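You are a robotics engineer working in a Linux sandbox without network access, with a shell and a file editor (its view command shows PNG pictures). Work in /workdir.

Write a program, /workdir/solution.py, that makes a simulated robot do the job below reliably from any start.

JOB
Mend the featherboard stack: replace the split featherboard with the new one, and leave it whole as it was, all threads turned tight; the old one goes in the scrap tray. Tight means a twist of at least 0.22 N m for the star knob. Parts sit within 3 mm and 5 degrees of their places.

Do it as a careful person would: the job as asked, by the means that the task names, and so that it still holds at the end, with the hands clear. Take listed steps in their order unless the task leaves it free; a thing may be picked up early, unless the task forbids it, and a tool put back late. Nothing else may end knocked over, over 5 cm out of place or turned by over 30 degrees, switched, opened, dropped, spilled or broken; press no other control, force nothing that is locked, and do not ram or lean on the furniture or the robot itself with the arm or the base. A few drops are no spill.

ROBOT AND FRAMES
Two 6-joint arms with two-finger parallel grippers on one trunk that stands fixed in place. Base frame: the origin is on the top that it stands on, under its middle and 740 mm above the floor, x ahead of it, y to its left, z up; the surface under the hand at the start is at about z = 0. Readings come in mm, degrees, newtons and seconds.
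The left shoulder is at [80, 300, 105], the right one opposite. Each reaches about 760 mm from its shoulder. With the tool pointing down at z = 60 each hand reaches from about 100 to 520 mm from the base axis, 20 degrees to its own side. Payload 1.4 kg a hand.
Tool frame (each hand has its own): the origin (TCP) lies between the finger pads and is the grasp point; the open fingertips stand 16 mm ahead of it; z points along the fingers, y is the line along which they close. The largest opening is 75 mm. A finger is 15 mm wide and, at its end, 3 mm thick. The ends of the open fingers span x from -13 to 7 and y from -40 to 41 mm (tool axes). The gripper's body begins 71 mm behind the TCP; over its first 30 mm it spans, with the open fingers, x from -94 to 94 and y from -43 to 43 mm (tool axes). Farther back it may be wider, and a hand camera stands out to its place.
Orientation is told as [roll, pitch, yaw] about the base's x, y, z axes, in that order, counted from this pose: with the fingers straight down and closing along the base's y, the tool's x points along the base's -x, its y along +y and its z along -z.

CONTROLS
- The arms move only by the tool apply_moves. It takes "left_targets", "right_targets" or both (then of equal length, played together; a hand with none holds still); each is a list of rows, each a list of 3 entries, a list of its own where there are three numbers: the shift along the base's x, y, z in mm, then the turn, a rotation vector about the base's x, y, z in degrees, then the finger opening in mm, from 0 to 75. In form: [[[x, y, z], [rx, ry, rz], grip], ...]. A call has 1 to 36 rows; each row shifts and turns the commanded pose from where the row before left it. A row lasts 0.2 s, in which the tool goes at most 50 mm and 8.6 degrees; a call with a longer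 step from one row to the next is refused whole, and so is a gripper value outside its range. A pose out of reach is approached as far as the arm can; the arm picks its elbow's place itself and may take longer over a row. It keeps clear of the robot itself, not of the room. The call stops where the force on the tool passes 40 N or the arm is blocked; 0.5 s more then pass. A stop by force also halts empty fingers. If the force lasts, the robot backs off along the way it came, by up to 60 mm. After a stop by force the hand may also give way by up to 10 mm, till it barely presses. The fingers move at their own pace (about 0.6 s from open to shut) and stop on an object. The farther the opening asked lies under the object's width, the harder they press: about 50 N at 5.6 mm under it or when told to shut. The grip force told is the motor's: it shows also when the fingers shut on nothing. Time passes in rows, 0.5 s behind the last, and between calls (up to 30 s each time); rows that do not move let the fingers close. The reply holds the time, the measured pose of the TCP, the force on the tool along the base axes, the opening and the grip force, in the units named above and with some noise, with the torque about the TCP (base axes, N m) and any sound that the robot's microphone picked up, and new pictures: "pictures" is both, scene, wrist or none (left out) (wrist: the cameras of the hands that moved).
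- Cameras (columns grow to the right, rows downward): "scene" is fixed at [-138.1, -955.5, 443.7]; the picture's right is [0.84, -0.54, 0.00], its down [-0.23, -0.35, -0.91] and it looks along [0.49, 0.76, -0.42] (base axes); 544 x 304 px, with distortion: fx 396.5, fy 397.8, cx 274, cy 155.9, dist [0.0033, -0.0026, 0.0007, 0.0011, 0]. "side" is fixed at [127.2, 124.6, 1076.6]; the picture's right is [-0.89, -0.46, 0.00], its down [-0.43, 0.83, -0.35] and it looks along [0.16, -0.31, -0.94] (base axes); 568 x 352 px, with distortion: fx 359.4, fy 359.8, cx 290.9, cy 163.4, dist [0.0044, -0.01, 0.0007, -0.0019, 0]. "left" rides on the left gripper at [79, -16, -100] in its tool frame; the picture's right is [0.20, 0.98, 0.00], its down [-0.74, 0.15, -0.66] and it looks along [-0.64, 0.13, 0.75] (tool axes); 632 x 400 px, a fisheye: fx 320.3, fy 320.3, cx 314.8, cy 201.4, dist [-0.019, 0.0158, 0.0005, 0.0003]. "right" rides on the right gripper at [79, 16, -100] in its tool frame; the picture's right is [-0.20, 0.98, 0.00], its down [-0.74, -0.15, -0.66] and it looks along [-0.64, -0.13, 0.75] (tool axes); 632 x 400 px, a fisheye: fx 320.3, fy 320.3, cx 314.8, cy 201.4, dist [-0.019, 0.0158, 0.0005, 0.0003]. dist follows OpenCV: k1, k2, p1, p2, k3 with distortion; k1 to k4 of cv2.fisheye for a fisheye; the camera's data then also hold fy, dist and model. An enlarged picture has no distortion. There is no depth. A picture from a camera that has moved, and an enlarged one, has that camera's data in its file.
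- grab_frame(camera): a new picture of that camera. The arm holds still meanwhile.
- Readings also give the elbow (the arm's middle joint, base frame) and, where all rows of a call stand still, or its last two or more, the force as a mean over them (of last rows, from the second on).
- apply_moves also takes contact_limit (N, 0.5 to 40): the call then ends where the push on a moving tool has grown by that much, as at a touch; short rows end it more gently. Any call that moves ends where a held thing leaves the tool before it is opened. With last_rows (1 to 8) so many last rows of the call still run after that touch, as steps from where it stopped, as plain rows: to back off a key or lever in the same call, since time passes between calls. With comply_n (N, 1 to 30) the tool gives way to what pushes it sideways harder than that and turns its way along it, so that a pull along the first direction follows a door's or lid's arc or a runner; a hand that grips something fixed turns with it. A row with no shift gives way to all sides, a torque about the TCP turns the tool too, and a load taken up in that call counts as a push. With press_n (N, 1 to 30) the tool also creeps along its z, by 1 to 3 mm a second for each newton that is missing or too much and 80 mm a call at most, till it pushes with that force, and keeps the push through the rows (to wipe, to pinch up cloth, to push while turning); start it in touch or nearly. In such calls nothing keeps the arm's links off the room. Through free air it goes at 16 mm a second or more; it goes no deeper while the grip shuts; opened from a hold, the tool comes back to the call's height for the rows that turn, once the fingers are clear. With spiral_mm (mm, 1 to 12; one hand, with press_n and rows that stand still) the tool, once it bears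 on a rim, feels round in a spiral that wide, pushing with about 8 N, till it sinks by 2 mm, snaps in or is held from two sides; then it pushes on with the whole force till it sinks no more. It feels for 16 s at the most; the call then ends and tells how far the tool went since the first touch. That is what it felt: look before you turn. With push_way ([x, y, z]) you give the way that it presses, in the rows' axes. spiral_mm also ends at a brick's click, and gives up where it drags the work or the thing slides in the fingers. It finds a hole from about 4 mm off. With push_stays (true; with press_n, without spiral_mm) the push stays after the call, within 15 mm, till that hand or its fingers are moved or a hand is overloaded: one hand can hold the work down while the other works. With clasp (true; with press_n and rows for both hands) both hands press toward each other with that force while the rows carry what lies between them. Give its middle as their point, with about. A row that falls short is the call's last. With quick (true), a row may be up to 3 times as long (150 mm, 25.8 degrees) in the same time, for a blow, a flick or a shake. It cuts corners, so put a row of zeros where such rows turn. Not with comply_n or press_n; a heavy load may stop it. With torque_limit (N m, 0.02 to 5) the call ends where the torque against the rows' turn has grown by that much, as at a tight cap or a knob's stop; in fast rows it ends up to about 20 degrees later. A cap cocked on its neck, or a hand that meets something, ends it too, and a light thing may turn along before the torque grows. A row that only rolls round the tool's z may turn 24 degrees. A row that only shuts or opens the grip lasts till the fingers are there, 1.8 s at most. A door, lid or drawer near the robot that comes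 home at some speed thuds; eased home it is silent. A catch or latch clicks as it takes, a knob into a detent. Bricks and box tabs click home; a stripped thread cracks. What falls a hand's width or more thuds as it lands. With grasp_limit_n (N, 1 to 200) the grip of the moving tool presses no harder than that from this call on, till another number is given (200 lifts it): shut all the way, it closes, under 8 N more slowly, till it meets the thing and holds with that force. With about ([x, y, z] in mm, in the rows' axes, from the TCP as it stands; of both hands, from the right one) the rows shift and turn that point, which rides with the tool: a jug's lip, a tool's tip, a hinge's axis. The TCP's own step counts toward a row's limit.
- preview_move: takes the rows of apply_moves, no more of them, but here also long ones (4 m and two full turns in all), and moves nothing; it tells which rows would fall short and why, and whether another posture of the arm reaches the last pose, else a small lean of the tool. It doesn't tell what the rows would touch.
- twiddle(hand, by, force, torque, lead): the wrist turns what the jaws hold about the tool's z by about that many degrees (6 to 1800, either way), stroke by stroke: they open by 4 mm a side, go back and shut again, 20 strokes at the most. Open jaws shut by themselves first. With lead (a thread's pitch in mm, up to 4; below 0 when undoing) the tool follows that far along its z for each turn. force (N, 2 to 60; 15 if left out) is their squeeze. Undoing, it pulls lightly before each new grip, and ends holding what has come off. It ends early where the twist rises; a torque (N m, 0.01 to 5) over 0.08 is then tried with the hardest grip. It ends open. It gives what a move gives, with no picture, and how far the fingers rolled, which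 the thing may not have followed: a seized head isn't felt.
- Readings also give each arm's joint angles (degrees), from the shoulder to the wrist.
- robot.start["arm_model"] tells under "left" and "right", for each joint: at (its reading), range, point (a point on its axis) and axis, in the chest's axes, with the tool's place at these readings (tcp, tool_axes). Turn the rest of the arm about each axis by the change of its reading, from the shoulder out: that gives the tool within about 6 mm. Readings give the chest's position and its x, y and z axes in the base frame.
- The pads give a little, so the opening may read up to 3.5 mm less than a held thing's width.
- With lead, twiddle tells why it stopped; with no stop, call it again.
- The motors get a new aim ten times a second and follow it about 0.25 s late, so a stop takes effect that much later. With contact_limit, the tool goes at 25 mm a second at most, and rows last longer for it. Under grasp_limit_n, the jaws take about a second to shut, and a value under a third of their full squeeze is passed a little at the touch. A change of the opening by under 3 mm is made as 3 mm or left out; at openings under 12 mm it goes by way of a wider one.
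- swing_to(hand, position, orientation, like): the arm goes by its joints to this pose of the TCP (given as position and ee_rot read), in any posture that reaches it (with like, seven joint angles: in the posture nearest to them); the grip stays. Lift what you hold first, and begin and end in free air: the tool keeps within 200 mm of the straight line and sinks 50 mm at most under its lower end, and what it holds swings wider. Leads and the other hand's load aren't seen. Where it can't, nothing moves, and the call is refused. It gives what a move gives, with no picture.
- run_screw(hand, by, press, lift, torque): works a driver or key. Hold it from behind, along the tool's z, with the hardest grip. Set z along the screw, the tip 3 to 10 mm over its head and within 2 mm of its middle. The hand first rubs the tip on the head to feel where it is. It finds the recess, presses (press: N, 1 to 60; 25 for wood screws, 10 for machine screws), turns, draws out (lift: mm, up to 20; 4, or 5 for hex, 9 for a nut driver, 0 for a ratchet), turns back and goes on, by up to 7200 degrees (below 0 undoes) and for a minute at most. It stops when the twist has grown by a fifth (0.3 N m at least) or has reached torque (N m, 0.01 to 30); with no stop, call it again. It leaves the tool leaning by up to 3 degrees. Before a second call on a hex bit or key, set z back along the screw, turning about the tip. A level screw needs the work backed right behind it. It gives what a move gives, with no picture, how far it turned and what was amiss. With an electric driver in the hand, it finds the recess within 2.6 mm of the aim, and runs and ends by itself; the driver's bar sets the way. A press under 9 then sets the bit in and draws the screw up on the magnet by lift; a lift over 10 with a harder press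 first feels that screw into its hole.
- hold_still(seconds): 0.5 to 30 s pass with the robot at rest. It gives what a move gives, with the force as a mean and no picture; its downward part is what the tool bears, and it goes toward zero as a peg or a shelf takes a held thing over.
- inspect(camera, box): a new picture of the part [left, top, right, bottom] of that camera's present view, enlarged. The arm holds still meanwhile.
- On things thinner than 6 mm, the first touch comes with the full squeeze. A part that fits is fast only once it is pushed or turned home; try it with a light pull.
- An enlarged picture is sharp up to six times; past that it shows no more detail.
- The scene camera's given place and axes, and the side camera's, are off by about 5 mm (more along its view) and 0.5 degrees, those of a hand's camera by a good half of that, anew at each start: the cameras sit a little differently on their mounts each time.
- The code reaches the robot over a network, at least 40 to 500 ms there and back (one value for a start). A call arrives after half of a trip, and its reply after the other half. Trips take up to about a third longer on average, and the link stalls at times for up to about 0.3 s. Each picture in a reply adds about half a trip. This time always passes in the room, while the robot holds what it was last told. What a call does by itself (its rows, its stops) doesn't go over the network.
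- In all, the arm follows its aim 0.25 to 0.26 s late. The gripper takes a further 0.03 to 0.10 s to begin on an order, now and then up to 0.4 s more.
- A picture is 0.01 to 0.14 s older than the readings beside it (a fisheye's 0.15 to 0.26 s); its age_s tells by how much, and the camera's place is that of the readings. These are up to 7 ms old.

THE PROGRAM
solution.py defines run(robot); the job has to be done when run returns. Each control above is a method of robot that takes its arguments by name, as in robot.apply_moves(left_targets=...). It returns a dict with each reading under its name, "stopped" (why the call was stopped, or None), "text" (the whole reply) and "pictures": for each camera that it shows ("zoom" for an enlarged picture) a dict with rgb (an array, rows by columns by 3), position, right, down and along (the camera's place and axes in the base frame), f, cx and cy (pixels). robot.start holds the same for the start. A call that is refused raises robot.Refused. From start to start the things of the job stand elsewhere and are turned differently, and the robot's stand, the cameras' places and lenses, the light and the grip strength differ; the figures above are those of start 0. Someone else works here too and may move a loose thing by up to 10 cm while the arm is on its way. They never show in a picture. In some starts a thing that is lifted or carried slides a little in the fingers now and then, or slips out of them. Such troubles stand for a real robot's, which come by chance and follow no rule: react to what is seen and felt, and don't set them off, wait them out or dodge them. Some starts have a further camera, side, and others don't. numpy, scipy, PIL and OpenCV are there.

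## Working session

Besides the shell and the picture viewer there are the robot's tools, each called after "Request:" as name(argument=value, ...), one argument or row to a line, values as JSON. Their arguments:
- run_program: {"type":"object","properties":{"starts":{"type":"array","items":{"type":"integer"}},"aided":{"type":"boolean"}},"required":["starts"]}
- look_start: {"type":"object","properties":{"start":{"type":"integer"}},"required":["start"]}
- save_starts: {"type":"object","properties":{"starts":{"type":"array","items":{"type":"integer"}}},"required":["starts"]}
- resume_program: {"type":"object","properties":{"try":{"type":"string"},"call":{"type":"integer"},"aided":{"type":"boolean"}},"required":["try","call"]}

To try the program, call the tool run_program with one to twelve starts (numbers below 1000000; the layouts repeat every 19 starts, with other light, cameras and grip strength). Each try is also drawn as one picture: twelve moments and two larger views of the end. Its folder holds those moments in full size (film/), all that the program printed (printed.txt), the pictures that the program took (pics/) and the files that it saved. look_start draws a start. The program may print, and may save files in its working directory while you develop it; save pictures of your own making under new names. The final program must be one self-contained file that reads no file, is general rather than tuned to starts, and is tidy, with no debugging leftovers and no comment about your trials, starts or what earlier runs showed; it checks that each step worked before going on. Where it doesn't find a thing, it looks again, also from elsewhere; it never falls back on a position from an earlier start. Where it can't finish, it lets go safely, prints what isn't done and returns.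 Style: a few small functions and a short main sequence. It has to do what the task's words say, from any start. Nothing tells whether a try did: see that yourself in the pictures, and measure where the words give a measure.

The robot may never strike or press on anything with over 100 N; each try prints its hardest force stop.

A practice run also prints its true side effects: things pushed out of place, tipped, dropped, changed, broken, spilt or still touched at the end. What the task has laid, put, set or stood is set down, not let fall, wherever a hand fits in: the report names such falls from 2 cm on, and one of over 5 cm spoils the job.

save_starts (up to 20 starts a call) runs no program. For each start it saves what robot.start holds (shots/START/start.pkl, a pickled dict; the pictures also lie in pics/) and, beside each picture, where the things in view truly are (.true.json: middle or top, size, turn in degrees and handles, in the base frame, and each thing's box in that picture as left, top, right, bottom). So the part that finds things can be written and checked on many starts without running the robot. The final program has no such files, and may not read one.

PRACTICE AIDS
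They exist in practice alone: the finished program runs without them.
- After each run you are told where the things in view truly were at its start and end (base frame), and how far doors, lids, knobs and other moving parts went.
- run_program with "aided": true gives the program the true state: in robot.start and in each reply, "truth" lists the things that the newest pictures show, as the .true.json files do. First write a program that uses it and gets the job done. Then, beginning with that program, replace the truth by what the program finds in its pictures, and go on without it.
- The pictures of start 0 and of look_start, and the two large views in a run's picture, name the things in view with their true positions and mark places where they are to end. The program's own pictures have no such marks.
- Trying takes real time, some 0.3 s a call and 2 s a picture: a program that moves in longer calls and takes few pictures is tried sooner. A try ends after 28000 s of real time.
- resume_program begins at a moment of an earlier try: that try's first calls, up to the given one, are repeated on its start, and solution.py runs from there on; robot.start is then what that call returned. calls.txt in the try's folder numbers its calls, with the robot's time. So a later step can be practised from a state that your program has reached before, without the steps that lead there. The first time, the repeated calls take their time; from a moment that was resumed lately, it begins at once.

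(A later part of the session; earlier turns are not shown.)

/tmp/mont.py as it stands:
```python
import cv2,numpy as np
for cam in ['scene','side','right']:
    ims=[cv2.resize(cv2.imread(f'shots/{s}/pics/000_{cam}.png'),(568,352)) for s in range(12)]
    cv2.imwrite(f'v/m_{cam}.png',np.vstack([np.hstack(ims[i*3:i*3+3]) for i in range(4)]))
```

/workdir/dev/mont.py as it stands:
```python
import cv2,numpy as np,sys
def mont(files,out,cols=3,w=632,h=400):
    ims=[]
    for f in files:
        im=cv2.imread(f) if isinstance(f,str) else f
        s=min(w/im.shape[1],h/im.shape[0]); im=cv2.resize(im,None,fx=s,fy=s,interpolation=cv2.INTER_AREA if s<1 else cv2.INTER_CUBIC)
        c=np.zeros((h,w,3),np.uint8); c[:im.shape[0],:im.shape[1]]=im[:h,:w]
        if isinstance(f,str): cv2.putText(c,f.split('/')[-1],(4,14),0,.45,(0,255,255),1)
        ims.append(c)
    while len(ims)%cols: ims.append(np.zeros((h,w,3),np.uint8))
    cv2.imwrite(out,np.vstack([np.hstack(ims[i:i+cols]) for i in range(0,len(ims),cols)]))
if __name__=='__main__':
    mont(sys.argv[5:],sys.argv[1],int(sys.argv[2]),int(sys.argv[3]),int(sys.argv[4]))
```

```bash
cd /workdir; cat src_old3/c_job.py; cat src/z_dbg.py
```

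```text
# ---------------------------------------------------------------- handling

PITCH = 1.25
TIGHT = 0.55  # N m as read, which leaves a margin for the wrist's own friction


def expect(bench, arm, thing):
    bench.look(arm)
    if not thing.seen():
        raise Trouble(f'the {thing.name} is not where it should be')


def holds(arm, part):
    return arm.grip == 0 and -4.5 < arm.width - part.width < 3


def hold(arm, part):
    """Note the part as held; the jaws have centred it and squared it up."""
    T = inv(arm.pose()) @ part.T
    ideal = min((inv(G) for G in part.grasps), key=lambda G: norm(gap(T, G)[3:]))
    part.T = nudge(gap(T, ideal) * (1, 0, 1, 0, 0, part.period < 180), ideal[:3, 3]) @ ideal
    part.slack, part.holder = HELD + (0, 0, 0, 0, 0, 4 * (part.period < 180)), arm


def watch(bench, arm, part, box=CLOSE_UP):
    """Look with a part in the hand, and find it anew between the fingers if it has slid."""
    if not holds(arm, part):
        raise Trouble(f'the {part.name} slipped out')
    before, slack = part.T, part.slack
    view = bench.look(arm, box)
    if not part.seen() or norm(gap(part.T, before)[:3]) > 1.5:
        part.slack = SLID
        turns = [(0, 0, a) for a in (0, 20, -20)] if part.period < 180 else [(a, 0, 0) for a in (0, 8, -8)]
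        identify(bench, arm, view, part, [before @ nudge(np.r_[0, 0, 0, a], part.middle) for a in turns])
        part.slack = slack


def lift(bench, arm, part):
    """Raise the gripped part clear of the table, or of the studs if it is on them."""
    top = STUD_TOP + 10 if apart(part.place(), part.seat) < 10 else 35
    arm.push(raised(arm.pose(), top - part.place()[2, 3]), speed=8)
    if part.place()[2, 3] < top - 8:
        arm.go(raised(arm.pose(), top - part.place()[2, 3]), speed=8)
    watch(bench, arm, part)


def let_go(arm, part, T, slack):
    """Ease off, open the jaws and rise clear of the part."""
    here = arm.pose()
    part.lay(T, slack)
    arm.play(arm.rows([here], 6) + arm.rest() + arm.rest(part.width + 16))
    arm.go(raised(here, 35), speed=12)


def best_grasp(bench, arm, part):
    """The grasp that leaves most room for the joints and round the fingers; None if the part is out of reach."""
    ranked = []
    for G in part.grasps:
        room = reach(arm, part.T @ G)
        if room > 2:
            ranked.append((min(room, 15) + 5 * min(clearance(bench, part, part.T @ G), 8), G))
    return max(ranked, key=lambda entry: entry[0])[1] if ranked else None


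def pick(bench, arm, part):
    grasp = best_grasp(bench, arm, part)
    if grasp is None:
        raise Trouble(f'the {part.name} is out of reach')
    arm.rest(part.width + 18)
    travel(bench, arm, raised(part.T @ grasp, 42))
    for height in (24, 6):
        expect(bench, arm, part)
        arm.settle(raised(part.T @ grasp, height), 1.0, 4)
    expect(bench, arm, part)
    arm.play(arm.rows([part.T @ grasp], 4) + arm.rest() + arm.rest(0))
    if not holds(arm, part):
        raise Trouble(f'missed the {part.name}')
    hold(arm, part)
    lift(bench, arm, part)


def set_down(bench, arm, part, T):
    """Lower the held part to a pose till it bears, and let go of it."""
    arm.go(raised(T, 6) @ inv(part.T), speed=10)
    arm.push(raised(T, -5) @ inv(part.T), speed=4)
    if part.place()[2, 3] > T[2, 3] + 6:
        raise Trouble(f'something lies under the {part.name}')
    let_go(arm, part, flat(part.place(), T[2, 3]), LYING)
    expect(bench, arm, part)


def park(bench, arm, part):
    T = free_place(bench, arm, part)
    travel(bench, arm, raised(T, 25) @ inv(part.T))
    watch(bench, arm, part)
    set_down(bench, arm, part, T)


def scrap(bench, arm, part):
    """Lay the held part in the middle of the tray."""
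    def middle():
        ways = [bench.tray.T @ pose((0, 0, 4), yaw) @ pose((-part.middle[0], 0, 0)) for yaw in (0, 180)]
        return max(ways, key=lambda T: min(reach(arm, T @ inv(part.T)), 12) - abs(wrap(yaw_of(T) - yaw_of(part.place()))) / 90)

    travel(bench, arm, raised(middle(), 60) @ inv(part.T))
    bench.look(arm, None)
    if not bench.tray.seen():
        find(bench, bench.tray, bench.tray.T)
    travel(bench, arm, raised(middle(), 40) @ inv(part.T))
    watch(bench, arm, part)
    set_down(bench, arm, part, middle())


def slip_over(bench, arm, part, goal):
    """Bring the held part's holes over the tips of the studs, trying round about where it bears on them."""
    rings = [(r * np.cos(a), r * np.sin(a)) for r, n in ((0, 2), (1.5, 6), (0, 1), (3, 10)) for a in np.arange(n) * 2 * np.pi / n]
    travel(bench, arm, at_height(goal, STUD_TOP + 10) @ inv(part.T))
    watch(bench, arm, part)
    for k, (x, y) in enumerate(rings):
        over = pose((x, y, 0)) @ at_height(goal, STUD_TOP)
        arm.go(raised(over, 5) @ inv(part.T), speed=8)
        if k % 2 == 0:
            watch(bench, arm, part)
        arm.settle(raised(over, 3) @ inv(part.T), 0.7, 4)
        arm.push(raised(over, -8) @ inv(part.T), speed=3)
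        if part.place()[2, 3] < STUD_TOP - 3.5:
            return
    raise Trouble(f'the {part.name} does not go over the studs')


def stack(bench, arm, part):
    """Lead the held part down the studs to its seat."""
    slip_over(bench, arm, part, part.seat)
    for press in (5, 12):
        arm.push(raised(part.seat, -press) @ inv(part.T), speed=6)
        if part.place()[2, 3] < part.seat[2, 3] + 2:
            break
    let_go(arm, part, part.seat, SEATED)
    expect(bench, arm, part)


# ---------------------------------------------------------------- the knobs

def turn_rows(arm, knob, yaw, rise=0.0, spin=8):
    """Rows that turn the jaws about the knob's stud to a yaw, counted from the arm's bearing."""
    level = knob.T[2, 3] + knob.grasps[0][2, 3] + rise
    return arm.rows([hand_pose((*knob.seat[:2, 3], level), arm.bearing(knob.seat) + yaw)], 25, spin) + arm.rest()


def grip_knob(arm, knob, yaw):
    arm.play(turn_rows(arm, knob, yaw, spin=16), quick=True)
    arm.learn_aim()
    arm.play(turn_rows(arm, knob, yaw) + arm.rest(0))
    if not holds(arm, knob):
        raise Trouble('missed a star knob')


def hover_over(bench, arm, knob, yaw):
    arm.rest(knob.width + 18)
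    travel(bench, arm, hand_pose(knob.T[:3, 3] + (0, 0, 55), arm.bearing(knob.seat) + yaw))
    bench.look(arm)


def comes_off(arm, knob, yaw):
    """Pull lightly at the gripped knob; if it rises, note it as held."""
    level = arm.pose()[2, 3]
    arm.play(turn_rows(arm, knob, yaw, 11))
    if arm.pose()[2, 3] < level + 5.5:
        return False
    knob.T = raised(knob.T, arm.pose()[2, 3] - level)
    hold(arm, knob)
    return True


def unscrew(bench, arm, knob):
    """Undo a knob by half turns till a light pull lifts it."""
    hover_over(bench, arm, knob, -90)
    for _ in range(30):
        grip_knob(arm, knob, -90)
        knob.T = at_height(knob.T, min(knob.T[2, 3] + PITCH / 2, STUD_TOP - 6))
        arm.play(turn_rows(arm, knob, 90, spin=16), quick=True)
        if comes_off(arm, knob, 90):
            return lift(bench, arm, knob)
        arm.play(turn_rows(arm, knob, 90) + arm.rest(knob.width + 18))
    raise Trouble('a star knob does not come off')


def tighten(arm, knob):
    """Turn the gripped knob on in small steps, as far as the wrist can; tell whether it has come tight."""
    yaw = wrap(hand_angles(arm.pose())[0] - arm.bearing(knob.seat))
    while arm.twist < TIGHT and yaw > -86:
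        yaw -= 4
        arm.play(turn_rows(arm, knob, yaw))
    return arm.twist >= TIGHT


def run_down(bench, arm, knob):
    """Turn the gripped knob on by half turns till it is tight on its seat."""
    for stroke in range(30):
        arm.play(turn_rows(arm, knob, 90, -4))
        arm.play(turn_rows(arm, knob, -90, -4), torque_limit=0.2)
        if tighten(arm, knob):
            break
        if stroke == 2 and comes_off(arm, knob, -90):
            raise Trouble('a star knob has not taken its thread')
        knob.T = at_height(knob.T, np.clip(knob.T[2, 3] - PITCH / 2, knob.seat[2, 3], STUD_TOP - 7))
        arm.play(turn_rows(arm, knob, -90) + arm.rest(knob.width + 18))
        grip_knob(arm, knob, 90)
    else:
        raise Trouble('a star knob does not come tight')
    let_go(arm, knob, knob.T, THREADED)
    found = identify(bench, arm, bench.look(arm), knob, [knob.T @ pose(yaw=a) for a in (0, 20, -20)])
    if not found or knob.T[2, 3] > knob.seat[2, 3] + 2:
        raise Trouble('a star knob is not down on its seat')
    knob.slack = SEATED


def screw_on(bench, arm, knob):
    """Set the held knob on its stud and run it down."""
    goal = knob.seat @ pose(yaw=arm.bearing(knob.seat) + 90 - hand_angles(inv(knob.T))[0])
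    slip_over(bench, arm, knob, goal)
    knob.lay(at_height(goal, arm.pose()[2, 3] - knob.grasps[0][2, 3]), THREADED)
    run_down(bench, arm, knob)


def retighten(bench, arm, knob):
    hover_over(bench, arm, knob, 90)
    grip_knob(arm, knob, 90)
    run_down(bench, arm, knob)


# ---------------------------------------------------------------- the job

def take(bench, part):
    """Get the part into the working hand: off its thread, from where it lies, or by way of the other arm."""
    arm, helper = bench.worker, bench.helper
    if part.holder is arm:
        return
    if part.slack is THREADED:
        return unscrew(bench, arm, part)
    if best_grasp(bench, arm, part) is None:
        call_helper(bench)
        near = part.T
        part.lay(None, LYING)
        if not search(bench, helper, part, near):
            part.T = near
            raise Trouble(f'the {helper.side} arm does not see the {part.name}')
        pick(bench, helper, part)
        park(bench, helper, part)
        retire(bench, helper)
        find(bench, part, part.T)
    pick(bench, arm, part)


def on_studs(bench, arm, part, near):
    """Look whether a part that was lost over the stack has stayed on the studs."""
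    travel(bench, arm, hand_pose((*part.seat[:2, 3], 125), arm.bearing(part.seat) + 70))
    knob = part in bench.knobs
    part.lay(None, THREADED if knob else SLID)
    heights = np.linspace(part.seat[2, 3], STUD_TOP, 5)
    poses = [at_height(part.seat, z) @ pose(yaw=a) for z in heights for a in ((0, 20, -20) if knob else (0,))]
    if not identify(bench, arm, bench.look(arm), part, poses):
        return False
    if not knob:
        part.lay(*((part.seat, SEATED) if np.abs(gap(part.T, part.seat)).max() < 2 else (part.T, LYING)))
    return True


def recover(bench, part, near):
    """After a mishap, get the hands clear and find out where the part is."""
    arm = part.holder
    if arm and holds(arm, part):
        lift(bench, arm, part)
        return park(bench, arm, part)
    part.lay(None, LYING)
    for arm in (bench.helper, bench.worker):
        if arm.pose()[2, 3] < 120 and arm.base[:3, 3].any():
            arm.play(arm.rows([arm.pose()]) + arm.rest(max(arm.width, part.width) + 16))
            arm.go(at_height(arm.pose(), 120), speed=12)
    if bench.helper.base[:3, 3].any():
        retire(bench, bench.helper)
    if not (apart(near, part.seat) < 40 and on_studs(bench, bench.worker, part, near)):
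        find(bench, part, near)


def aside(bench, part):
    return part.slack is LYING and not overlap(footprint(part.corners, part.T), footprint(bench.bar.corners, np.eye(4), 45))


def scrapped(bench, part):
    inside = carry(inv(bench.tray.T) @ part.T, part.corners)
    return part.slack is LYING and (np.abs(inside) < (58, 97, 25)).all()


def seated(bench, part):
    return part.slack is SEATED


def move(bench, part, deliver, done):
    """Take a part and deliver it, starting over from where it is after each mishap."""
    near, lost = part.place(), False
    for _ in range(8):
        try:
            if lost:
                recover(bench, part, near)
            if not done(bench, part):
                take(bench, part)
                deliver(bench, bench.worker, part)
            if done(bench, part):
                return
        except Trouble as trouble:
            print(f'Trying again: {trouble}.')
            near, lost = near if part.T is None else part.place(), True
    raise Trouble(f'the {part.name} could not be put in its place')


def run(robot):
    bench = Bench(robot)
    survey(bench)
    checkpoint(bench, 'survey')
    upper = [bench.spacer, bench.red, bench.bar]
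    for part in bench.knobs + upper[::-1]:
        move(bench, part, park, aside)
        checkpoint(bench, part.name)
    move(bench, bench.split, scrap, scrapped)
    checkpoint(bench, 'apart')
    for part in [bench.new] + upper:
        move(bench, part, stack, seated)
        checkpoint(bench, part.name)
    for knob in bench.knobs:
        move(bench, knob, screw_on, seated)
        checkpoint(bench, 'knob')
    retighten(bench, bench.worker, bench.knobs[0])
    retire(bench, bench.worker)
    print('The stack is mended.')


# ======== development hooks
import pickle, os, sys, traceback, time as _time
_N = [0]
_LOG = []
_OUT = open('dbg.txt', 'w')
_SPY = [None]
def _p(*a):
    print(*a, file=_OUT, flush=True)
def _draw(arm, view, things, screens):
    e = Edges(view, arm.camera(), things, screens)
    im = np.ascontiguousarray(view.image[..., ::-1]).astype(np.uint8)
    if len(e.P):
        r, v = e.offsets(3)
        for i, u in enumerate(e.pixel):
            c = (255, 128, 0) if e.crease[i] else (0, 255, 0) if v[i] > .35 and abs(r[i]) < 1.6 else (255, 0, 255) if v[i] > .35 else (0, 255, 255)
            cv2.circle(im, tuple(np.int32(u * 16)), 11, c, -1, cv2.LINE_AA, 4)
    return im
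_SHORT = {'station': 'st', 'scrap tray': 'tray', 'split featherboard': 'old', 'new featherboard': 'new', 'red featherboard': 'red', 'clamp bar': 'bar', 'star knob': 'knob', 'spacer': 'sp'}
def _v(x):
    return '(' + ' '.join(f'{a:.1f}' for a in x) + ')'
def _six(T):
    return _v(np.r_[T[:3, 3], Rotation.from_matrix(T[:3, :3]).as_euler('xyz', degrees=True)])
def _state(bench, arm):
    return dict(error=arm.error.copy(), doubt=arm.doubt.copy(), mount=arm.mount.copy(), base=arm.base.copy(), joints=arm.joints.copy(), width=arm.width, side=arm.side,
                things=[(None if t.T is None else t.T.copy(), t.slack, t.holder and t.holder.side) for t in bench.things])
_look = Bench.look
def _blook(self, arm, box=CLOSE_UP):
    before = arm.pose(); things = self.standing() + self.held(arm); Ts = [t.T for t in things]; pre = _state(self, arm)
    view = _look(self, arm, box)
    _N[0] += 1
    _p(f'  look {_N[0]} c{_SPY[0].n}', arm.side[0], _v(np.r_[arm.pose()[:3, 3], hand_angles(arm.pose())]), 'moved', _v(gap(arm.pose(), before)[:3]),
       ' '.join(f'[{"*" if t.holder else ""}{_SHORT[t.name]} {t.match:.2f}/{t.edges}' + (' ' + _v(gap(t.T, T)[[0, 1, 2, 5]]) if np.abs(gap(t.T, T)).max() > 1 else '') + ']' for t, T in zip(things, Ts) if t.edges >= 15))
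    cv2.imwrite(f'look{_N[0]:03d}.jpg', _draw(arm, view, things, [arm.hand()]), [cv2.IMWRITE_JPEG_QUALITY, 85])
    _LOG.append(('fit', dict(n=_N[0], pic=view.call, pre=pre, post=_state(self, arm))))
    return view
Bench.look = _blook
_identify = identify
def identify(bench, arm, view, thing, poses, *a, **k):
    before = thing.T
    r = _identify(bench, arm, view, thing, poses, *a, **k)
    _p('  identify', thing.name, len(poses), r, f'{thing.match:.2f}/{thing.edges}', _six(thing.place()) if thing.T is not None else None, _v(gap(thing.T, before)) if before is not None and thing.T is not None else '')
    if r: cv2.imwrite(f'look{_N[0]:03d}i.jpg', _draw(arm, view, [thing], bench.screens(arm, thing)), [cv2.IMWRITE_JPEG_QUALITY, 85])
    return r
def _trace(name):
    f = globals().get(name)
    if f is None: return
    def g(*a, **k):
        parts = [x for x in a if isinstance(x, Thing)]
        _p(f'> {name}', *[t.name + ' ' + (_six(t.place()) if t.T is not None else '') for t in parts], f'c{_SPY[0].n} t{_SPY[0].t}')
        try:
            r = f(*a, **k)
        except Trouble as e:
            _p(f'! {name}: {e}'); raise
        if name in ('slip_over', 'recover', 'find'): _p(f'< {name}', *[_six(t.place()) for t in parts if t.T is not None], f'c{_SPY[0].n}')
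        return r
    globals()[name] = g
for _n in 'survey find pick park scrap stack slip_over unscrew screw_on retighten on_studs recover call_helper set_down right_up'.split(): _trace(_n)
_tighten = tighten
def tighten(arm, knob):
    r = _tighten(arm, knob)
    if r or arm.twist > .15: _p('  tighten', r, arm.twist, f'z {knob.T[2, 3]:.1f}', f'c{_SPY[0].n}')
    return r
_vinit = View.__init__
def _vi(self, picture):
    _vinit(self, picture); self.call = picture.get('call')
View.__init__ = _vi
class _Spy:
    def __init__(self, robot):
        self._r = robot; self.start = robot.start; self.Refused = robot.Refused; self.n = 0; self.t = 0; self.truth = {}
    def __getattr__(self, name):
        def call(**kw):
            r = getattr(self._r, name)(**kw); self.n += 1; self.t = r.get('time', self.t)
            for p in r.get('pictures', {}).values(): p['call'] = self.n
            _LOG.append((name, kw, r))
            if r.get('stopped') and 'torque grew' not in r['stopped']: _p(f'  call {self.n} {name} STOPPED:', r['stopped'])
            for line in r.get('text', '').split('\n'):
                if 'sound' in line or 'hear' in line or 'short' in line: _p(f'  call {self.n}', line)
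            return r
        return call
_run = run
def run(robot):
    np.set_printoptions(suppress=True, linewidth=220)
    _LOG.append(('start', {}, robot.start)); pickle.dump(robot.start, open('start.pkl', 'wb'))
    _SPY[0] = _Spy(robot)
    try:
        _run(_SPY[0])
    except Trouble as e:
        print('TROUBLE', e); _p(traceback.format_exc())
    finally:
        pickle.dump(_LOG, open('log.pkl', 'wb'))
_SLACKS = ['FIXED', 'SEATED', 'THREADED', 'LYING']
def checkpoint(bench, tag):
    spy = _SPY[0]
    state = dict(arms={a.side: {k: v for k, v in a.__dict__.items() if k not in ('robot', 'reply')} for a in (bench.worker, bench.helper)},
                 things=[(t.T, next((n for n in _SLACKS if globals()[n] is t.slack), t.slack), t.holder and t.holder.side) for t in bench.things])
    pickle.dump(state, open(f'state{spy.n}.pkl', 'wb')); _p('CHECKPOINT', tag, spy.n)
def restore(robot, run, n):
    state = pickle.load(open(f'/workdir/runs/{run}/state{n}.pkl', 'rb'))
    first = pickle.load(open(f'/workdir/runs/{run}/start.pkl', 'rb'))
    now = robot.start; robot.start = first
    pickle.dump(first, open('start.pkl', 'wb'))
    bench = Bench(robot); arms = {a.side: a for a in (bench.worker, bench.helper)}
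    for a in arms.values(): a.__dict__.update(state['arms'][a.side])
    for t, (T, slack, side) in zip(bench.things, state['things']): t.T, t.slack, t.holder = T, globals()[slack] if isinstance(slack, str) else slack, side and arms[side]
    return bench
```

```bash
cd /workdir; cat dev/rp.py dev/f1.py dev/raw.py dev/tr.py dev/calls.py; ls runs
```

```text
"""offline replay helpers"""
import pickle, sys, numpy as np, cv2, copy
def load(*extra, subs=()):
    src = ''.join(open('/workdir/src/' + f).read() for f in ('a_core.py', 'b_find.py', 'c_job.py') + extra)
    for a, b in subs:
        assert a in src, a
        src = src.replace(a, b)
    import types
    m = types.ModuleType('m'); exec(compile(src, 'm', 'exec'), m.__dict__); return m
class Fake:
    def __init__(s, start): s.start = start
def looks(m, run):
    log = pickle.load(open(f'/workdir/runs/{run}/log.pkl', 'rb'))
    start = pickle.load(open(f'/workdir/runs/{run}/start.pkl', 'rb'))
    pics = {}
    for e in log:
        if len(e) == 3 and e[0] != 'start':
            for p in e[2].get('pictures', {}).values(): pics[p['call']] = p
    bench = m.Bench(Fake(start))
    for e in log:
        if e[0] == 'fit':
            yield bench, e[1], m.View(pics[e[1]['pic']])
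def put(m, bench, st):
    arms = {a.side: a for a in (bench.worker, bench.helper)}
    arm = arms[st['side']]
    for k in ('error', 'doubt', 'mount', 'base', 'joints'): setattr(arm, k, st[k].copy())
    arm.width = st['width']
    for t, (T, slack, side) in zip(bench.things, st['things']):
        t.T, t.slack, t.holder = None if T is None else T.copy(), slack, side and arms[side]
    return arm
def draw(m, arm, view, things, screens):
    e = m.Edges(view, arm.camera(), things, screens)
    im = np.ascontiguousarray(view.image[..., ::-1]).astype(np.uint8)
    if len(e.P):
        r, v = e.offsets(3)
        for i, u in enumerate(e.pixel):
            c = (255, 128, 0) if e.crease[i] else (0, 255, 0) if v[i] > .35 and abs(r[i]) < 1.6 else (255, 0, 255) if v[i] > .35 else (0, 255, 255)
            cv2.circle(im, tuple(np.int32(u * 16)), 11, c, -1, cv2.LINE_AA, 4)
    return im
"""finder on logged full-frame looks: f1.py run:look:partindex ..."""
import sys,time; sys.path.insert(0,'/workdir/dev')
from rp import *
from mont import mont
m=load()
np.set_printoptions(suppress=True,precision=1)
def six(T): return np.r_[T[:3,3],m.Rotation.from_matrix(T[:3,:3]).as_euler('xyz',degrees=True)]
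ims=[]
want={}
for a in sys.argv[1:]:
    r,n,k=a.split(':'); want.setdefault(r,{}).setdefault(int(n),[]).append(int(k))
for run in want:
  for bench,e,view in looks(m,run):
    for k in want[run].get(e['n'],[]):
        arm=put(m,bench,e['post']); th=bench.things[k]; old=th.T; th.T=None; th.holder=None
        t=time.time(); cl=m.Clues(view,arm.camera(),th,bench.screens(arm,th)); t1=time.time()
        tries=m.guesses(bench,arm,view,th); t2=time.time()
        ok=m.identify(bench,arm,view,th,tries); t3=time.time()
        print(run,e['n'],th.name,len(tries),ok,f'{th.match:.2f}/{th.edges}',six(th.T) if ok else '', 'ASKEW' if th.slack is m.ASKEW else '', 'was',None if old is None else six(old),f'{t1-t:.1f} {t2-t1:.1f} {t3-t2:.1f}')
        im=draw(m,arm,view,[th],bench.screens(arm,th)) if ok else np.ascontiguousarray(view.image[...,::-1]).astype(np.uint8)
        f=cv2.cvtColor(cv2.resize(np.uint8(np.clip(127+127*cl.fill+(0 if cl.grain is None else 127*np.abs(cl.grain)),0,255)).reshape(cl.shape),im.shape[1::-1]),cv2.COLOR_GRAY2BGR)
        for T,sl in tries[:3]:
            px=view.project(m.carry(m.inv(arm.camera())@T,th.corners)); cv2.polylines(f,[cv2.convexHull(np.int32(px))],True,(0,0,255) if sl is m.ASKEW else (0,255,0),1)
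        ims+=[im,f]
mont(ims,'v/a.png',4,395,250)
"""raw.py out cols w h run:look ... -> montage of the raw pictures of these looks"""
import sys,pickle,numpy as np,cv2
sys.path.insert(0,'/workdir/dev')
from mont import mont
cache={}
def pic(run,n):
    if run not in cache:
        log=pickle.load(open(f'/workdir/runs/{run}/log.pkl','rb'))
        pics={p['call']:p for e in log if len(e)==3 and e[0]!='start' for p in e[2].get('pictures',{}).values()}
        cache[run]={e[1]['n']:pics[e[1]['pic']] for e in log if e[0]=='fit'}
    im=np.ascontiguousarray(cache[run][n]['rgb'][...,::-1])
    cv2.putText(im,f'{run}:{n}',(4,16),0,.5,(0,255,255),1)
    return im
if __name__=='__main__':
    mont([pic(a.split(':')[0],int(a.split(':')[1])) for a in sys.argv[5:]],sys.argv[1],int(sys.argv[2]),int(sys.argv[3]),int(sys.argv[4]))
import pickle,sys,numpy as np
run=sys.argv[1]; a,b=int(sys.argv[2]),int(sys.argv[3]); names=sys.argv[4:]
log = pickle.load(open(f'/workdir/runs/{run}/log.pkl', 'rb'))
calls=[e for e in log if e[0] not in('fit','start')]
last={}
for n in range(a,min(b,len(calls))+1):
    r=calls[n-1][2]
    if not r.get('pictures'): continue
    for t in r.get('truth',[]):
        if any(k in t['name'] for k in names):
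            print(n,{k:v for k,v in t.items() if k not in('box','boxes')})
import pickle,sys,numpy as np
np.set_printoptions(suppress=True,linewidth=220,precision=1)
L=pickle.load(open(f'/workdir/runs/{sys.argv[1]}/log.pkl','rb'))
a,b=int(sys.argv[2]),int(sys.argv[3]); n=0
for e in L:
    if e[0] in('fit','start'): continue
    n+=1
    if not a<=n<=b: continue
    k,r=e[1],e[2]
    s='left' if 'left_targets' in k or k.get('camera')=='left' else 'right'
    if e[0]=='apply_moves':
        rows=k[s+'_targets']
        print(n,s[0],len(rows),np.sum([x[0] for x in rows],0),np.sum([x[1] for x in rows],0),rows[-1][2],{q:v for q,v in k.items() if 'targets' not in q} or '','->',r[s+'_position'],r[s+'_ee_rot'],r[s+'_width'],'F',r[s+'_contact_force'],'Tz',r[s+'_torque'][2],r['time'],r['stopped'] or '')
        if len(sys.argv)>4: print(r['text'])
    else: print(n,e[0],k)
002_start0
003_start0
003_start6
003_start8
004_start0
005_start0
006_start0
007_start0
008_start0
009_start0
009_start6
009_start9
010_start0
011_start0
012_start0
013_start0
014_start0
015_start100
015_start101
015_start102
015_start103
015_start104
015_start105
015_start106
015_start95
015_start96
015_start97
015_start98
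015_start99
016_start107
016_start108
016_start109
016_start110
016_start111
016_start112
016_start113
016_start6
017_start1
017_start15
018_start1
018_start15
018_start3
018_start6
019_start1
019_start15
019_start3
019_start6
020_start1
021_start19
021_start20
021_start21
021_start22
021_start23
021_start24
021_start25
021_start26
022_start19
023_start19
```

```bash
cd /workdir; cat src_old3/b_find.py
```

```text
# ---------------------------------------------------------------- the things of the job

TIP = 18.5  # how far ahead of the tool's origin the fingers touch


class Part(Thing):
    """A thing that is handled: its seat on the stack, and how the jaws take it across its x axis."""

    def __init__(self, name, solids, seat, width, tips, centre=0.0, period=360, slack=SEATED):
        super().__init__(name, solids, pose(seat), slack, period=period)
        self.seat, self.width = pose(seat), width
        yaws = range(0, 360, 30) if period < 180 else (-90, 90)
        self.grasps = [hand_pose((centre, 0, tips + TIP), yaw) for yaw in yaws]


class Bench:
    """Both arms and all that is known to stand on the table."""

    def __init__(self, robot):
        self.worker, self.helper = Arm(robot, 'right'), Arm(robot, 'left')
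        self.station = Thing('station', station_shape(), np.eye(4))
        self.tray = Thing('scrap tray', tray_shape(), period=180)
        self.split = Part('split featherboard', board_shape('old'), (0, 0, 6), 58, 2.5, 9)
        self.new = Part('new featherboard', board_shape('wood'), (0, 0, 6), 58, 2.5, 9)
        self.spacer = Part('spacer', [block(-18, 18, -58, 58, 0, 18, 'blue')] + holes(18), (0, 0, 20), 36, 3, period=180)
        self.red = Part('red featherboard', board_shape('red'), (0, 0, 38), 58, 2, 9)
        self.bar = Part('clamp bar', [block(-12, 12, -56, 56, 0, 8, 'metal')] + holes(8), (0, 0, 52), 24, 1.5, period=180)
        self.knobs = [Part('star knob', knob_shape(), (0, y, 60), 38, 6.5, period=60, slack=THREADED) for y in STUDS]
        self.new.T = None
        self.things = [self.station, self.tray, self.split, self.new, self.spacer, self.red, self.bar, *self.knobs]

    def standing(self, but=None):
        return [thing for thing in self.things if thing.T is not None and thing.holder is None and thing is not but]

    def held(self, arm):
        return [thing for thing in self.things if thing.holder is arm]

    def screens(self, arm, thing):
        """All that may hide the thing from the arm's camera."""
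        return [other for other in self.standing() + self.held(arm) if other is not thing] + [arm.hand()]

    def look(self, arm, box=CLOSE_UP):
        """Take a picture and correct the arm and the things that it shows."""
        view = arm.picture(box)
        things = self.standing() + self.held(arm)
        before = [thing.T for thing in things]
        fit(arm, view, things, [arm.hand()])
        for thing, T in zip(things, before):
            if not thing.seen():
                thing.T = T
        return view


# ---------------------------------------------------------------- ways and places

def footprint(corners, T, margin=0.0):
    """The outline on the table of a box round the corners, widened by a margin along its own axes."""
    low, high = corners.min(0) - margin, corners.max(0) + margin
    box = [(x, y, z) for x in (low[0], high[0]) for y in (low[1], high[1]) for z in (low[2], high[2])]
    return cv2.convexHull(carry(T, box)[:, :2].astype(np.float32))


def overlap(a, b):
    return cv2.intersectConvexConvex(a, b)[0] > 0


def obstacles(bench):
    """Outline and height of all that stands on the table."""
    return [(footprint(solid.corners, thing.T), carry(thing.T, solid.corners)[:, 2].max())
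            for thing in bench.standing() for solid in thing.solids]


def clearance(bench, part, H):
    """About the least distance between a hand at H, open round the part, and the other things."""
    def distance(a, b, T):
        return (carry(T, a.points) @ b.planes[:, :3].T + b.planes[:, 3]).max(1).min()

    hand = hand_shape(part.width + 16)
    others = [(solid, inv(H) @ thing.T) for thing in bench.standing(part) for solid in thing.solids if solid.corners[:, 2].max() > 1]
    return min(min(distance(solid, piece, T), distance(piece, solid, inv(T))) for solid, T in others for piece in hand)


def travel(bench, arm, target):
    """Bring the hand to the target, on a way as low as the things in between allow."""
    load = np.vstack([carry(thing.T, thing.corners) for thing in bench.held(arm)] + [[(-30, -45, TIP), (10, 45, 0)]])
    a, b = arm.spelt(arm.pose(arm.aim)), arm.spelt(target)
    count = int(max(norm((b - a)[:2]) / 24, abs(b[3] - a[3]) / 7.5)) + 1
    way = [hand_pose(c[:3], *c[3:]) for c in np.linspace(a, b, count + 1)]
    hills = obstacles(bench)
    tops = [max([top for outline, top in hills if overlap(outline, footprint(load, T, 20))] + [32]) for T in way]
    heights = maximum_filter1d(tops, 3) + 12 + [-(load @ T[2, :3]).min() for T in way]
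    arm.go(*[at_height(T, z) for T, z in zip(way, np.maximum(heights, min(a[2], b[2])))], target)


def reach(arm, T):
    """The arm's room for a hand at T and above it."""
    return min(arm.room(T), arm.room(raised(T, 45)))


def free_place(bench, arm, part):
    """The nearest spot to the stack at which the arm can lay the held part for the working arm to take it up."""
    taken = [outline for outline, _ in obstacles(bench)] + [footprint(bench.bar.corners, np.eye(4), 45)]
    spots = [pose((x, y, 0), yaw) for x in range(-200, 41, 10) for y in range(-400, 401, 10) for yaw in (0, 90, 180, 270)]
    for T in sorted(spots, key=lambda T: norm(T[:2, 3]) + abs(wrap(yaw_of(T) - yaw_of(part.place()))) / 3):
        H, outline = T @ inv(part.T), footprint(part.corners, T, np.array([30, 22, 0]))
        if (carry(inv(arm.base), T[:3, 3])[0] > 185 and norm(T[:2, 3] - arm.foot()) < 420
                and not any(overlap(outline, other) for other in taken) and reach(arm, H) > 6
                and max(reach(bench.worker, T @ G) for G in part.grasps) > 6 and clearance(bench, part, H) > 8):
            return T
    raise Trouble(f'no room on the table for the {part.name}')


def vantage(arm, bearing, radius, height=135):
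    """A hand pose from which to look down; the bearing counts from straight ahead toward the other arm."""
    yaw = yaw_of(arm.base) + (bearing if arm.side == 'right' else -bearing)
    return hand_pose(carry(pose((*arm.foot(), height), yaw), (radius, 0, 0)), yaw)


def vantages(arm):
    return [vantage(arm, bearing, radius) for bearing in (10, -15, 35, -40, 55) for radius in (270, 170, 350)]


# ---------------------------------------------------------------- finding things

CELL = 3.0


def visible(view, camera, points, screens):
    P = carry(inv(camera), points)
    free = view.shows(P)
    scene = [(solid, inv(camera) @ thing.place()) for thing in screens for solid in thing.solids]
    free[free] = cast(scene, unit(P[free]))[0] > norm(P[free], axis=1) - 1
    return free


def tint(colours):
    """Colours on a scale on which light and shade count for little."""
    logs = np.log(np.asarray(colours, np.float32) + 15)
    return logs - 0.7 * logs.mean(-1, keepdims=True)


def stencil(thing, yaw):
    """The thing's outline on a plan, as a filter that compares its inside with a rim round it."""
    half = int(norm(np.maximum(-thing.low, thing.high)[:2]) / CELL) + 5
    inside = np.zeros((2 * half + 1, 2 * half + 1), np.float32)
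    for solid in thing.solids:
        corners = np.rint(16 * (carry(pose(yaw=yaw), solid.corners)[:, :2] / CELL + half)).astype(np.int32)
        cv2.fillConvexPoly(inside, cv2.convexHull(corners), int(solid.colour == thing.colour), shift=4)
    rim = cv2.dilate(inside, cv2.getStructuringElement(cv2.MORPH_ELLIPSE, (9, 9))) - inside
    return inside / inside.sum() - rim / rim.sum()


def guesses(view, camera, thing, screens, base=0.0):
    """Poses, the likeliest first, at which the thing's colour fills its outline if it lies at the height base."""
    x, y = np.meshgrid(*[middle + np.arange(-330, 330, CELL) for middle in camera[:2, 3]])
    plan = np.c_[x.ravel(), y.ravel(), np.full(x.size, base + 0.7 * thing.high[2])]
    free = visible(view, camera, plan, screens).reshape(x.shape)
    colours = tint(view.sample(view.project(carry(inv(camera), plan)).reshape(*x.shape, 2)))
    colours -= np.median(colours[free & (np.hypot(x - x.mean(), y - y.mean()) < 220)], axis=0)
    wanted = tint(COLOURS[thing.colour]) - tint(COLOURS['table'])
    share = colours @ wanted / (wanted @ wanted)
    likeness = np.clip(1.5 * (share - norm(colours - share[..., None] * wanted, axis=2) / norm(wanted)), 0, 1) * free

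    found, best = [], []
    for yaw in range(0, thing.period, 5):
        score = cv2.filter2D(likeness.astype(np.float32), -1, stencil(thing, yaw), borderType=cv2.BORDER_CONSTANT)
        for _ in range(3):
            k = score.argmax()
            found.append((score.flat[k], pose((x.flat[k], y.flat[k], base), yaw)))
            score[np.hypot(x - x.flat[k], y - y.flat[k]) < 60] = 0
    for score, T in sorted(found, key=lambda guess: -guess[0]):
        if score > 0.15 and all(apart(T, B) > 25 or abs(wrap(yaw_of(T) - yaw_of(B), thing.period)) > 22 for B in best):
            best.append(T)
    return best[:8]


def identify(bench, arm, view, thing, poses):
    """Fit the thing to the picture from each of these poses; keep the best fit if it is a sure one."""
    screens, error, doubt = bench.screens(arm, thing), arm.error, arm.doubt
    best = 0.6, 0, thing.T, error, doubt
    for thing.T in poses:
        arm.error = error.copy()
        for _ in range(2):
            arm.doubt = doubt
            fit(arm, view, [thing], screens)
        whole = thing.holder or visible(view, arm.camera(), carry(thing.T, thing.corners), screens).mean() > 0.7
        if whole and thing.seen(best[0]):
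            best = thing.match, thing.edges, thing.T, arm.error, arm.doubt
    thing.match, thing.edges, thing.T, arm.error, arm.doubt = best
    return thing.seen()


def search(bench, arm, thing, near):
    """Look for a thing from one place after another, beginning near a pose and following what looks like it."""
    places, hint = vantages(arm), near
    while places:
        travel(bench, arm, places.pop(np.argmin([apart(place, hint) + apart(place, near) / 3 for place in places])))
        view = bench.look(arm, None)
        poses = [T for T in guesses(view, arm.camera(), thing, bench.screens(arm, thing)) if T[0, 3] < FENCE]
        if identify(bench, arm, view, thing, poses):
            thing.T = thing.T @ pose(yaw=thing.period * round(wrap(yaw_of(near) - yaw_of(thing.T)) / thing.period))
            return True
        hint = poses[0] if poses else near
    return False


def find(bench, thing, near):
    """Find a thing that lies loose, with the other arm if the working arm does not see it."""
    thing.lay(None, LYING)
    if search(bench, bench.worker, thing, near):
        return
    call_helper(bench)
    found = search(bench, bench.helper, thing, near)
    retire(bench, bench.helper)
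    if not found:
        raise Trouble(f'the {thing.name} is nowhere to be seen')


def retire(bench, arm):
    travel(bench, arm, vantage(arm, -5, 200))


def wake(arm):
    """Raise the hand and learn how its camera sits, with the bare table behind the fingers."""
    arm.go(at_height(arm.pose(), 132))
    for bearing in (0, 30, -30):
        arm.go(vantage(arm, bearing, 130, 128))
        if arm.find_mount():
            return
    raise Trouble(f'the {arm.side} camera does not show the fingers')


def call_helper(bench):
    retire(bench, bench.worker)
    if not bench.helper.base[:3, 3].any():
        bench.helper.base = bench.worker.base
        wake(bench.helper)


def lock_on(bench, arm):
    """Tie the arm to the station's frame, if its camera shows the stack from where it is."""
    view, read, doubt = arm.picture(None), arm.camera(), arm.doubt
    marks = [Thing(t.name, t.solids, t.T) for t in (bench.station, bench.split, bench.spacer, bench.red, bench.bar)]

    def matches():
        arm.error = np.zeros(9)
        for _ in range(3):
            arm.doubt = doubt
            fit(arm, view, marks, [arm.hand(), *bench.knobs])
        return sum(t.match * t.edges for t in marks) > 0.6 * max(sum(t.edges for t in marks), 400)

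    top = Thing('top of the stack', bench.red.solids + bench.bar.solids)
    for T in guesses(view, read, top, [arm.hand()], bench.red.seat[2, 3]):
        arm.base = bench.red.seat @ inv(T)
        if matches():
            arm.base = flat(arm.camera() @ inv(read))
            if matches():
                arm.doubt = 4 * arm.doubt
                return True
    arm.base, arm.error, arm.doubt = np.eye(4), np.zeros(9), doubt
    return False


def survey(bench):
    """Find the stack, learn the arm's errors on it, and find the tray and the new featherboard."""
    arm = bench.worker
    wake(arm)
    for place in vantages(arm):
        arm.go(place)
        if lock_on(bench, arm):
            break
    else:
        raise Trouble('the stack is nowhere to be seen')
    for side in (-1, 1):
        travel(bench, arm, hand_pose((0, 45 * side, 125), 60 * side))
        bench.look(arm, None)
        bench.look(arm)
    find(bench, bench.tray, bench.station.T)
    find(bench, bench.new, vantage(arm, 35, 170))
```

View /workdir/start0/pics/000_side.png

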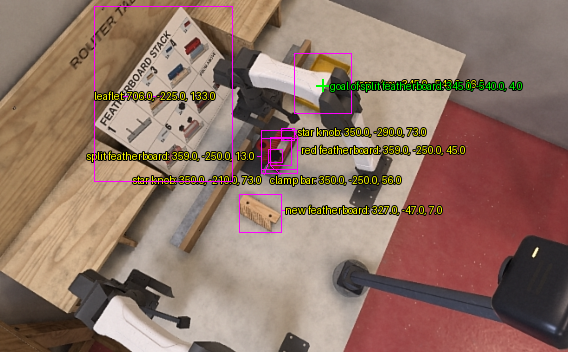

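```bash
cd /workdir; python3 dev/f1.py 021_start25:100:6 021_start25:101:6 021_start25:102:6 021_start25:103:6; grep -n "look 9[0-9]\|look 10[0-9]" runs/021_start25/dbg.txt | cut -c1-200 | head -30
```

```text
021_start25 100 clamp bar 9 False 0.00/0   was None 0.1 1.4 0.6
021_start25 101 clamp bar 8 True 0.74/19 [-377.4  248.3   31.   -35.     4.4    7.6] ASKEW was None 0.1 1.3 0.4
021_start25 102 clamp bar 9 True 0.70/56 [-242.   -81.9   12.    -0.8  -90.     0. ]  was None 0.1 1.3 0.5
021_start25 103 clamp bar 8 True 0.94/188 [-148.1  -98.8    0.     0.     0.   173.9]  was None 0.1 1.3 0.5
188:  look 90 c400 r (-17.7 90.8 136.7 35.0 -0.0 0.2) moved (0.1 -0.2 0.0) [st 0.88/515] [tray 0.67/15 (-0.1 1.2 0.0 0.6)] [new 0.84/63] [sp 0.91/43] [red 0.95/153]
190:  look 91 c402 r (-81.7 47.9 134.0 35.0 0.2 0.1) moved (0.6 0.2 0.5) [st 0.91/432] [tray 0.75/40 (-1.4 -0.5 0.0 -0.1)] [old 0.51/39] [new 0.97/102] [sp 0.98/52] [red 0.99/107] [knob 0.91/57] [knob
192:  look 92 c404 r (-104.5 181.5 135.5 54.3 -0.1 -0.1) moved (-0.3 -0.3 -0.7) [st 0.81/365] [new 0.95/111] [sp 0.96/46] [red 0.95/95]
194:  look 93 c406 r (-137.1 -75.5 136.9 9.6 -0.5 0.0) moved (0.5 0.8 0.9) [st 0.89/332] [tray 0.87/115 (0.3 -1.5 0.0 0.3)] [old 0.73/204] [new 0.99/69] [sp 0.91/46] [red 0.94/79] [knob 0.93/81] [knob
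196:  look 94 c408 r (-47.0 -175.4 135.6 -15.0 0.6 -0.1) moved (-0.7 -0.2 0.2) [st 0.87/488] [tray 0.79/52] [old 0.82/142] [new 0.95/60] [sp 0.92/39] [red 0.89/139]
198:  look 95 c410 r (31.0 -201.4 133.8 -15.2 -0.2 -0.1) moved (-0.0 -1.4 -1.6) [st 0.83/345] [tray 0.82/110 (1.6 1.9 0.0 0.4)] [old 0.78/218] [red 0.95/22]
200:  look 96 c412 r (-167.3 -9.1 133.2 34.7 -0.2 0.2) moved (-0.1 0.2 0.1) [st 0.92/309] [tray 0.68/65] [old 0.62/124] [new 0.96/67] [sp 0.95/44] [red 0.97/68] [knob 0.95/74] [knob 1.00/40]
202:  look 97 c414 r (-142.2 -150.7 135.1 -15.7 0.4 0.0) moved (0.8 0.5 0.4) [st 0.81/299] [tray 0.79/48 (-1.3 -0.7 0.0 0.3)] [old 0.76/71] [new 0.96/96] [sp 0.96/49] [red 0.99/133] [knob 0.92/93] [kn
204:  look 98 c416 r (-178.3 -215.2 133.3 -40.6 0.1 -0.0) moved (-0.2 -0.3 -0.1) [st 0.90/227] [tray 0.85/81 (-2.0 1.4 0.0 -1.9)] [old 0.54/98] [new 1.00/65] [sp 0.97/29] [red 0.96/48]
206:  look 99 c418 r (-101.2 -281.9 136.5 -40.0 -0.1 -0.1) moved (-0.7 -0.2 -0.3) [st 0.87/231] [tray 0.59/74 (1.7 -1.3 0.0 0.3)] [old 0.61/167 (1.1 0.7 0.0 -0.0)]
208:  look 100 c420 r (-40.5 -334.2 134.6 -40.0 -0.2 -0.2) moved (-0.4 0.1 0.1) [st 0.83/93] [tray 0.79/84 (1.5 -0.2 0.0 1.2)] [old 0.80/166]
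210:  look 101 c422 r (-209.2 32.1 134.8 54.5 0.5 0.2) moved (0.4 -0.3 0.2) [st 0.90/277] [new 0.97/90] [sp 0.99/80] [red 1.00/93] [knob 0.98/98] [knob 1.00/31]
215:  look 102 c428 l (-82.9 229.7 140.2 -53.5 3.2 0.5) moved (1.0 2.0 2.6) [st 0.88/264] [new 0.71/42] [sp 0.84/19] [red 0.76/41] [knob 0.95/20] [knob 1.00/30]
221:  look 103 c431 r (-166.2 -8.5 134.0 35.3 -0.0 0.1) moved (-0.2 0.7 0.1) [st 0.93/296] [tray 0.66/61] [old 0.62/124] [new 0.94/66] [sp 0.94/32] [red 0.97/68] [knob 0.94/78] [knob 1.00/43]
223:  look 104 c433 r (38.6 -44.2 135.6 9.8 -0.2 -0.0) moved (-0.4 0.8 -0.1) [st 0.78/533] [tray 0.79/71 (0.8 0.5 0.0 -1.1)] [old 0.82/196] [red 0.89/99]
225:  look 105 c435 r (-16.3 91.0 137.7 34.6 -0.4 0.1) moved (0.1 -0.7 0.0) [st 0.90/510] [tray 0.60/15 (-0.0 1.2 0.0 0.4)] [new 0.71/35] [sp 0.93/42] [red 0.96/147]
227:  look 106 c437 r (-83.6 49.5 132.7 34.6 0.3 0.1) moved (0.8 -0.0 0.3) [st 0.90/408] [tray 0.69/39 (-1.4 -0.7 0.0 0.3)] [old 0.50/38] [new 0.94/101] [sp 0.98/51] [red 0.99/106] [knob 0.95/60] [kno
229:  look 107 c439 r (-41.4 -58.7 134.8 9.5 0.3 -0.3) moved (0.3 1.3 0.2) [st 0.84/525] [tray 0.84/97] [old 0.71/168] [new 0.93/98] [sp 0.84/50] [red 0.98/131] [knob 0.86/28] [knob 0.88/41]
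231:  look 108 c441 r (-46.7 -175.6 134.9 -15.6 0.2 -0.1) moved (-0.6 -0.5 0.1) [st 0.88/487] [tray 0.86/51] [old 0.84/137] [new 0.94/70] [sp 0.98/41] [red 0.90/148]
233:  look 109 c443 r (31.3 -198.7 133.5 -15.5 0.0 0.0) moved (-0.1 -0.7 -0.7) [st 0.83/343] [tray 0.85/111 (1.0 1.3 0.0 0.5)] [old 0.74/220] [red 1.00/21]<sys>:0: UserWarning: Gimbal lock detected. Setting third angle to zero since it is not possible to uniquely determine all angles.
```

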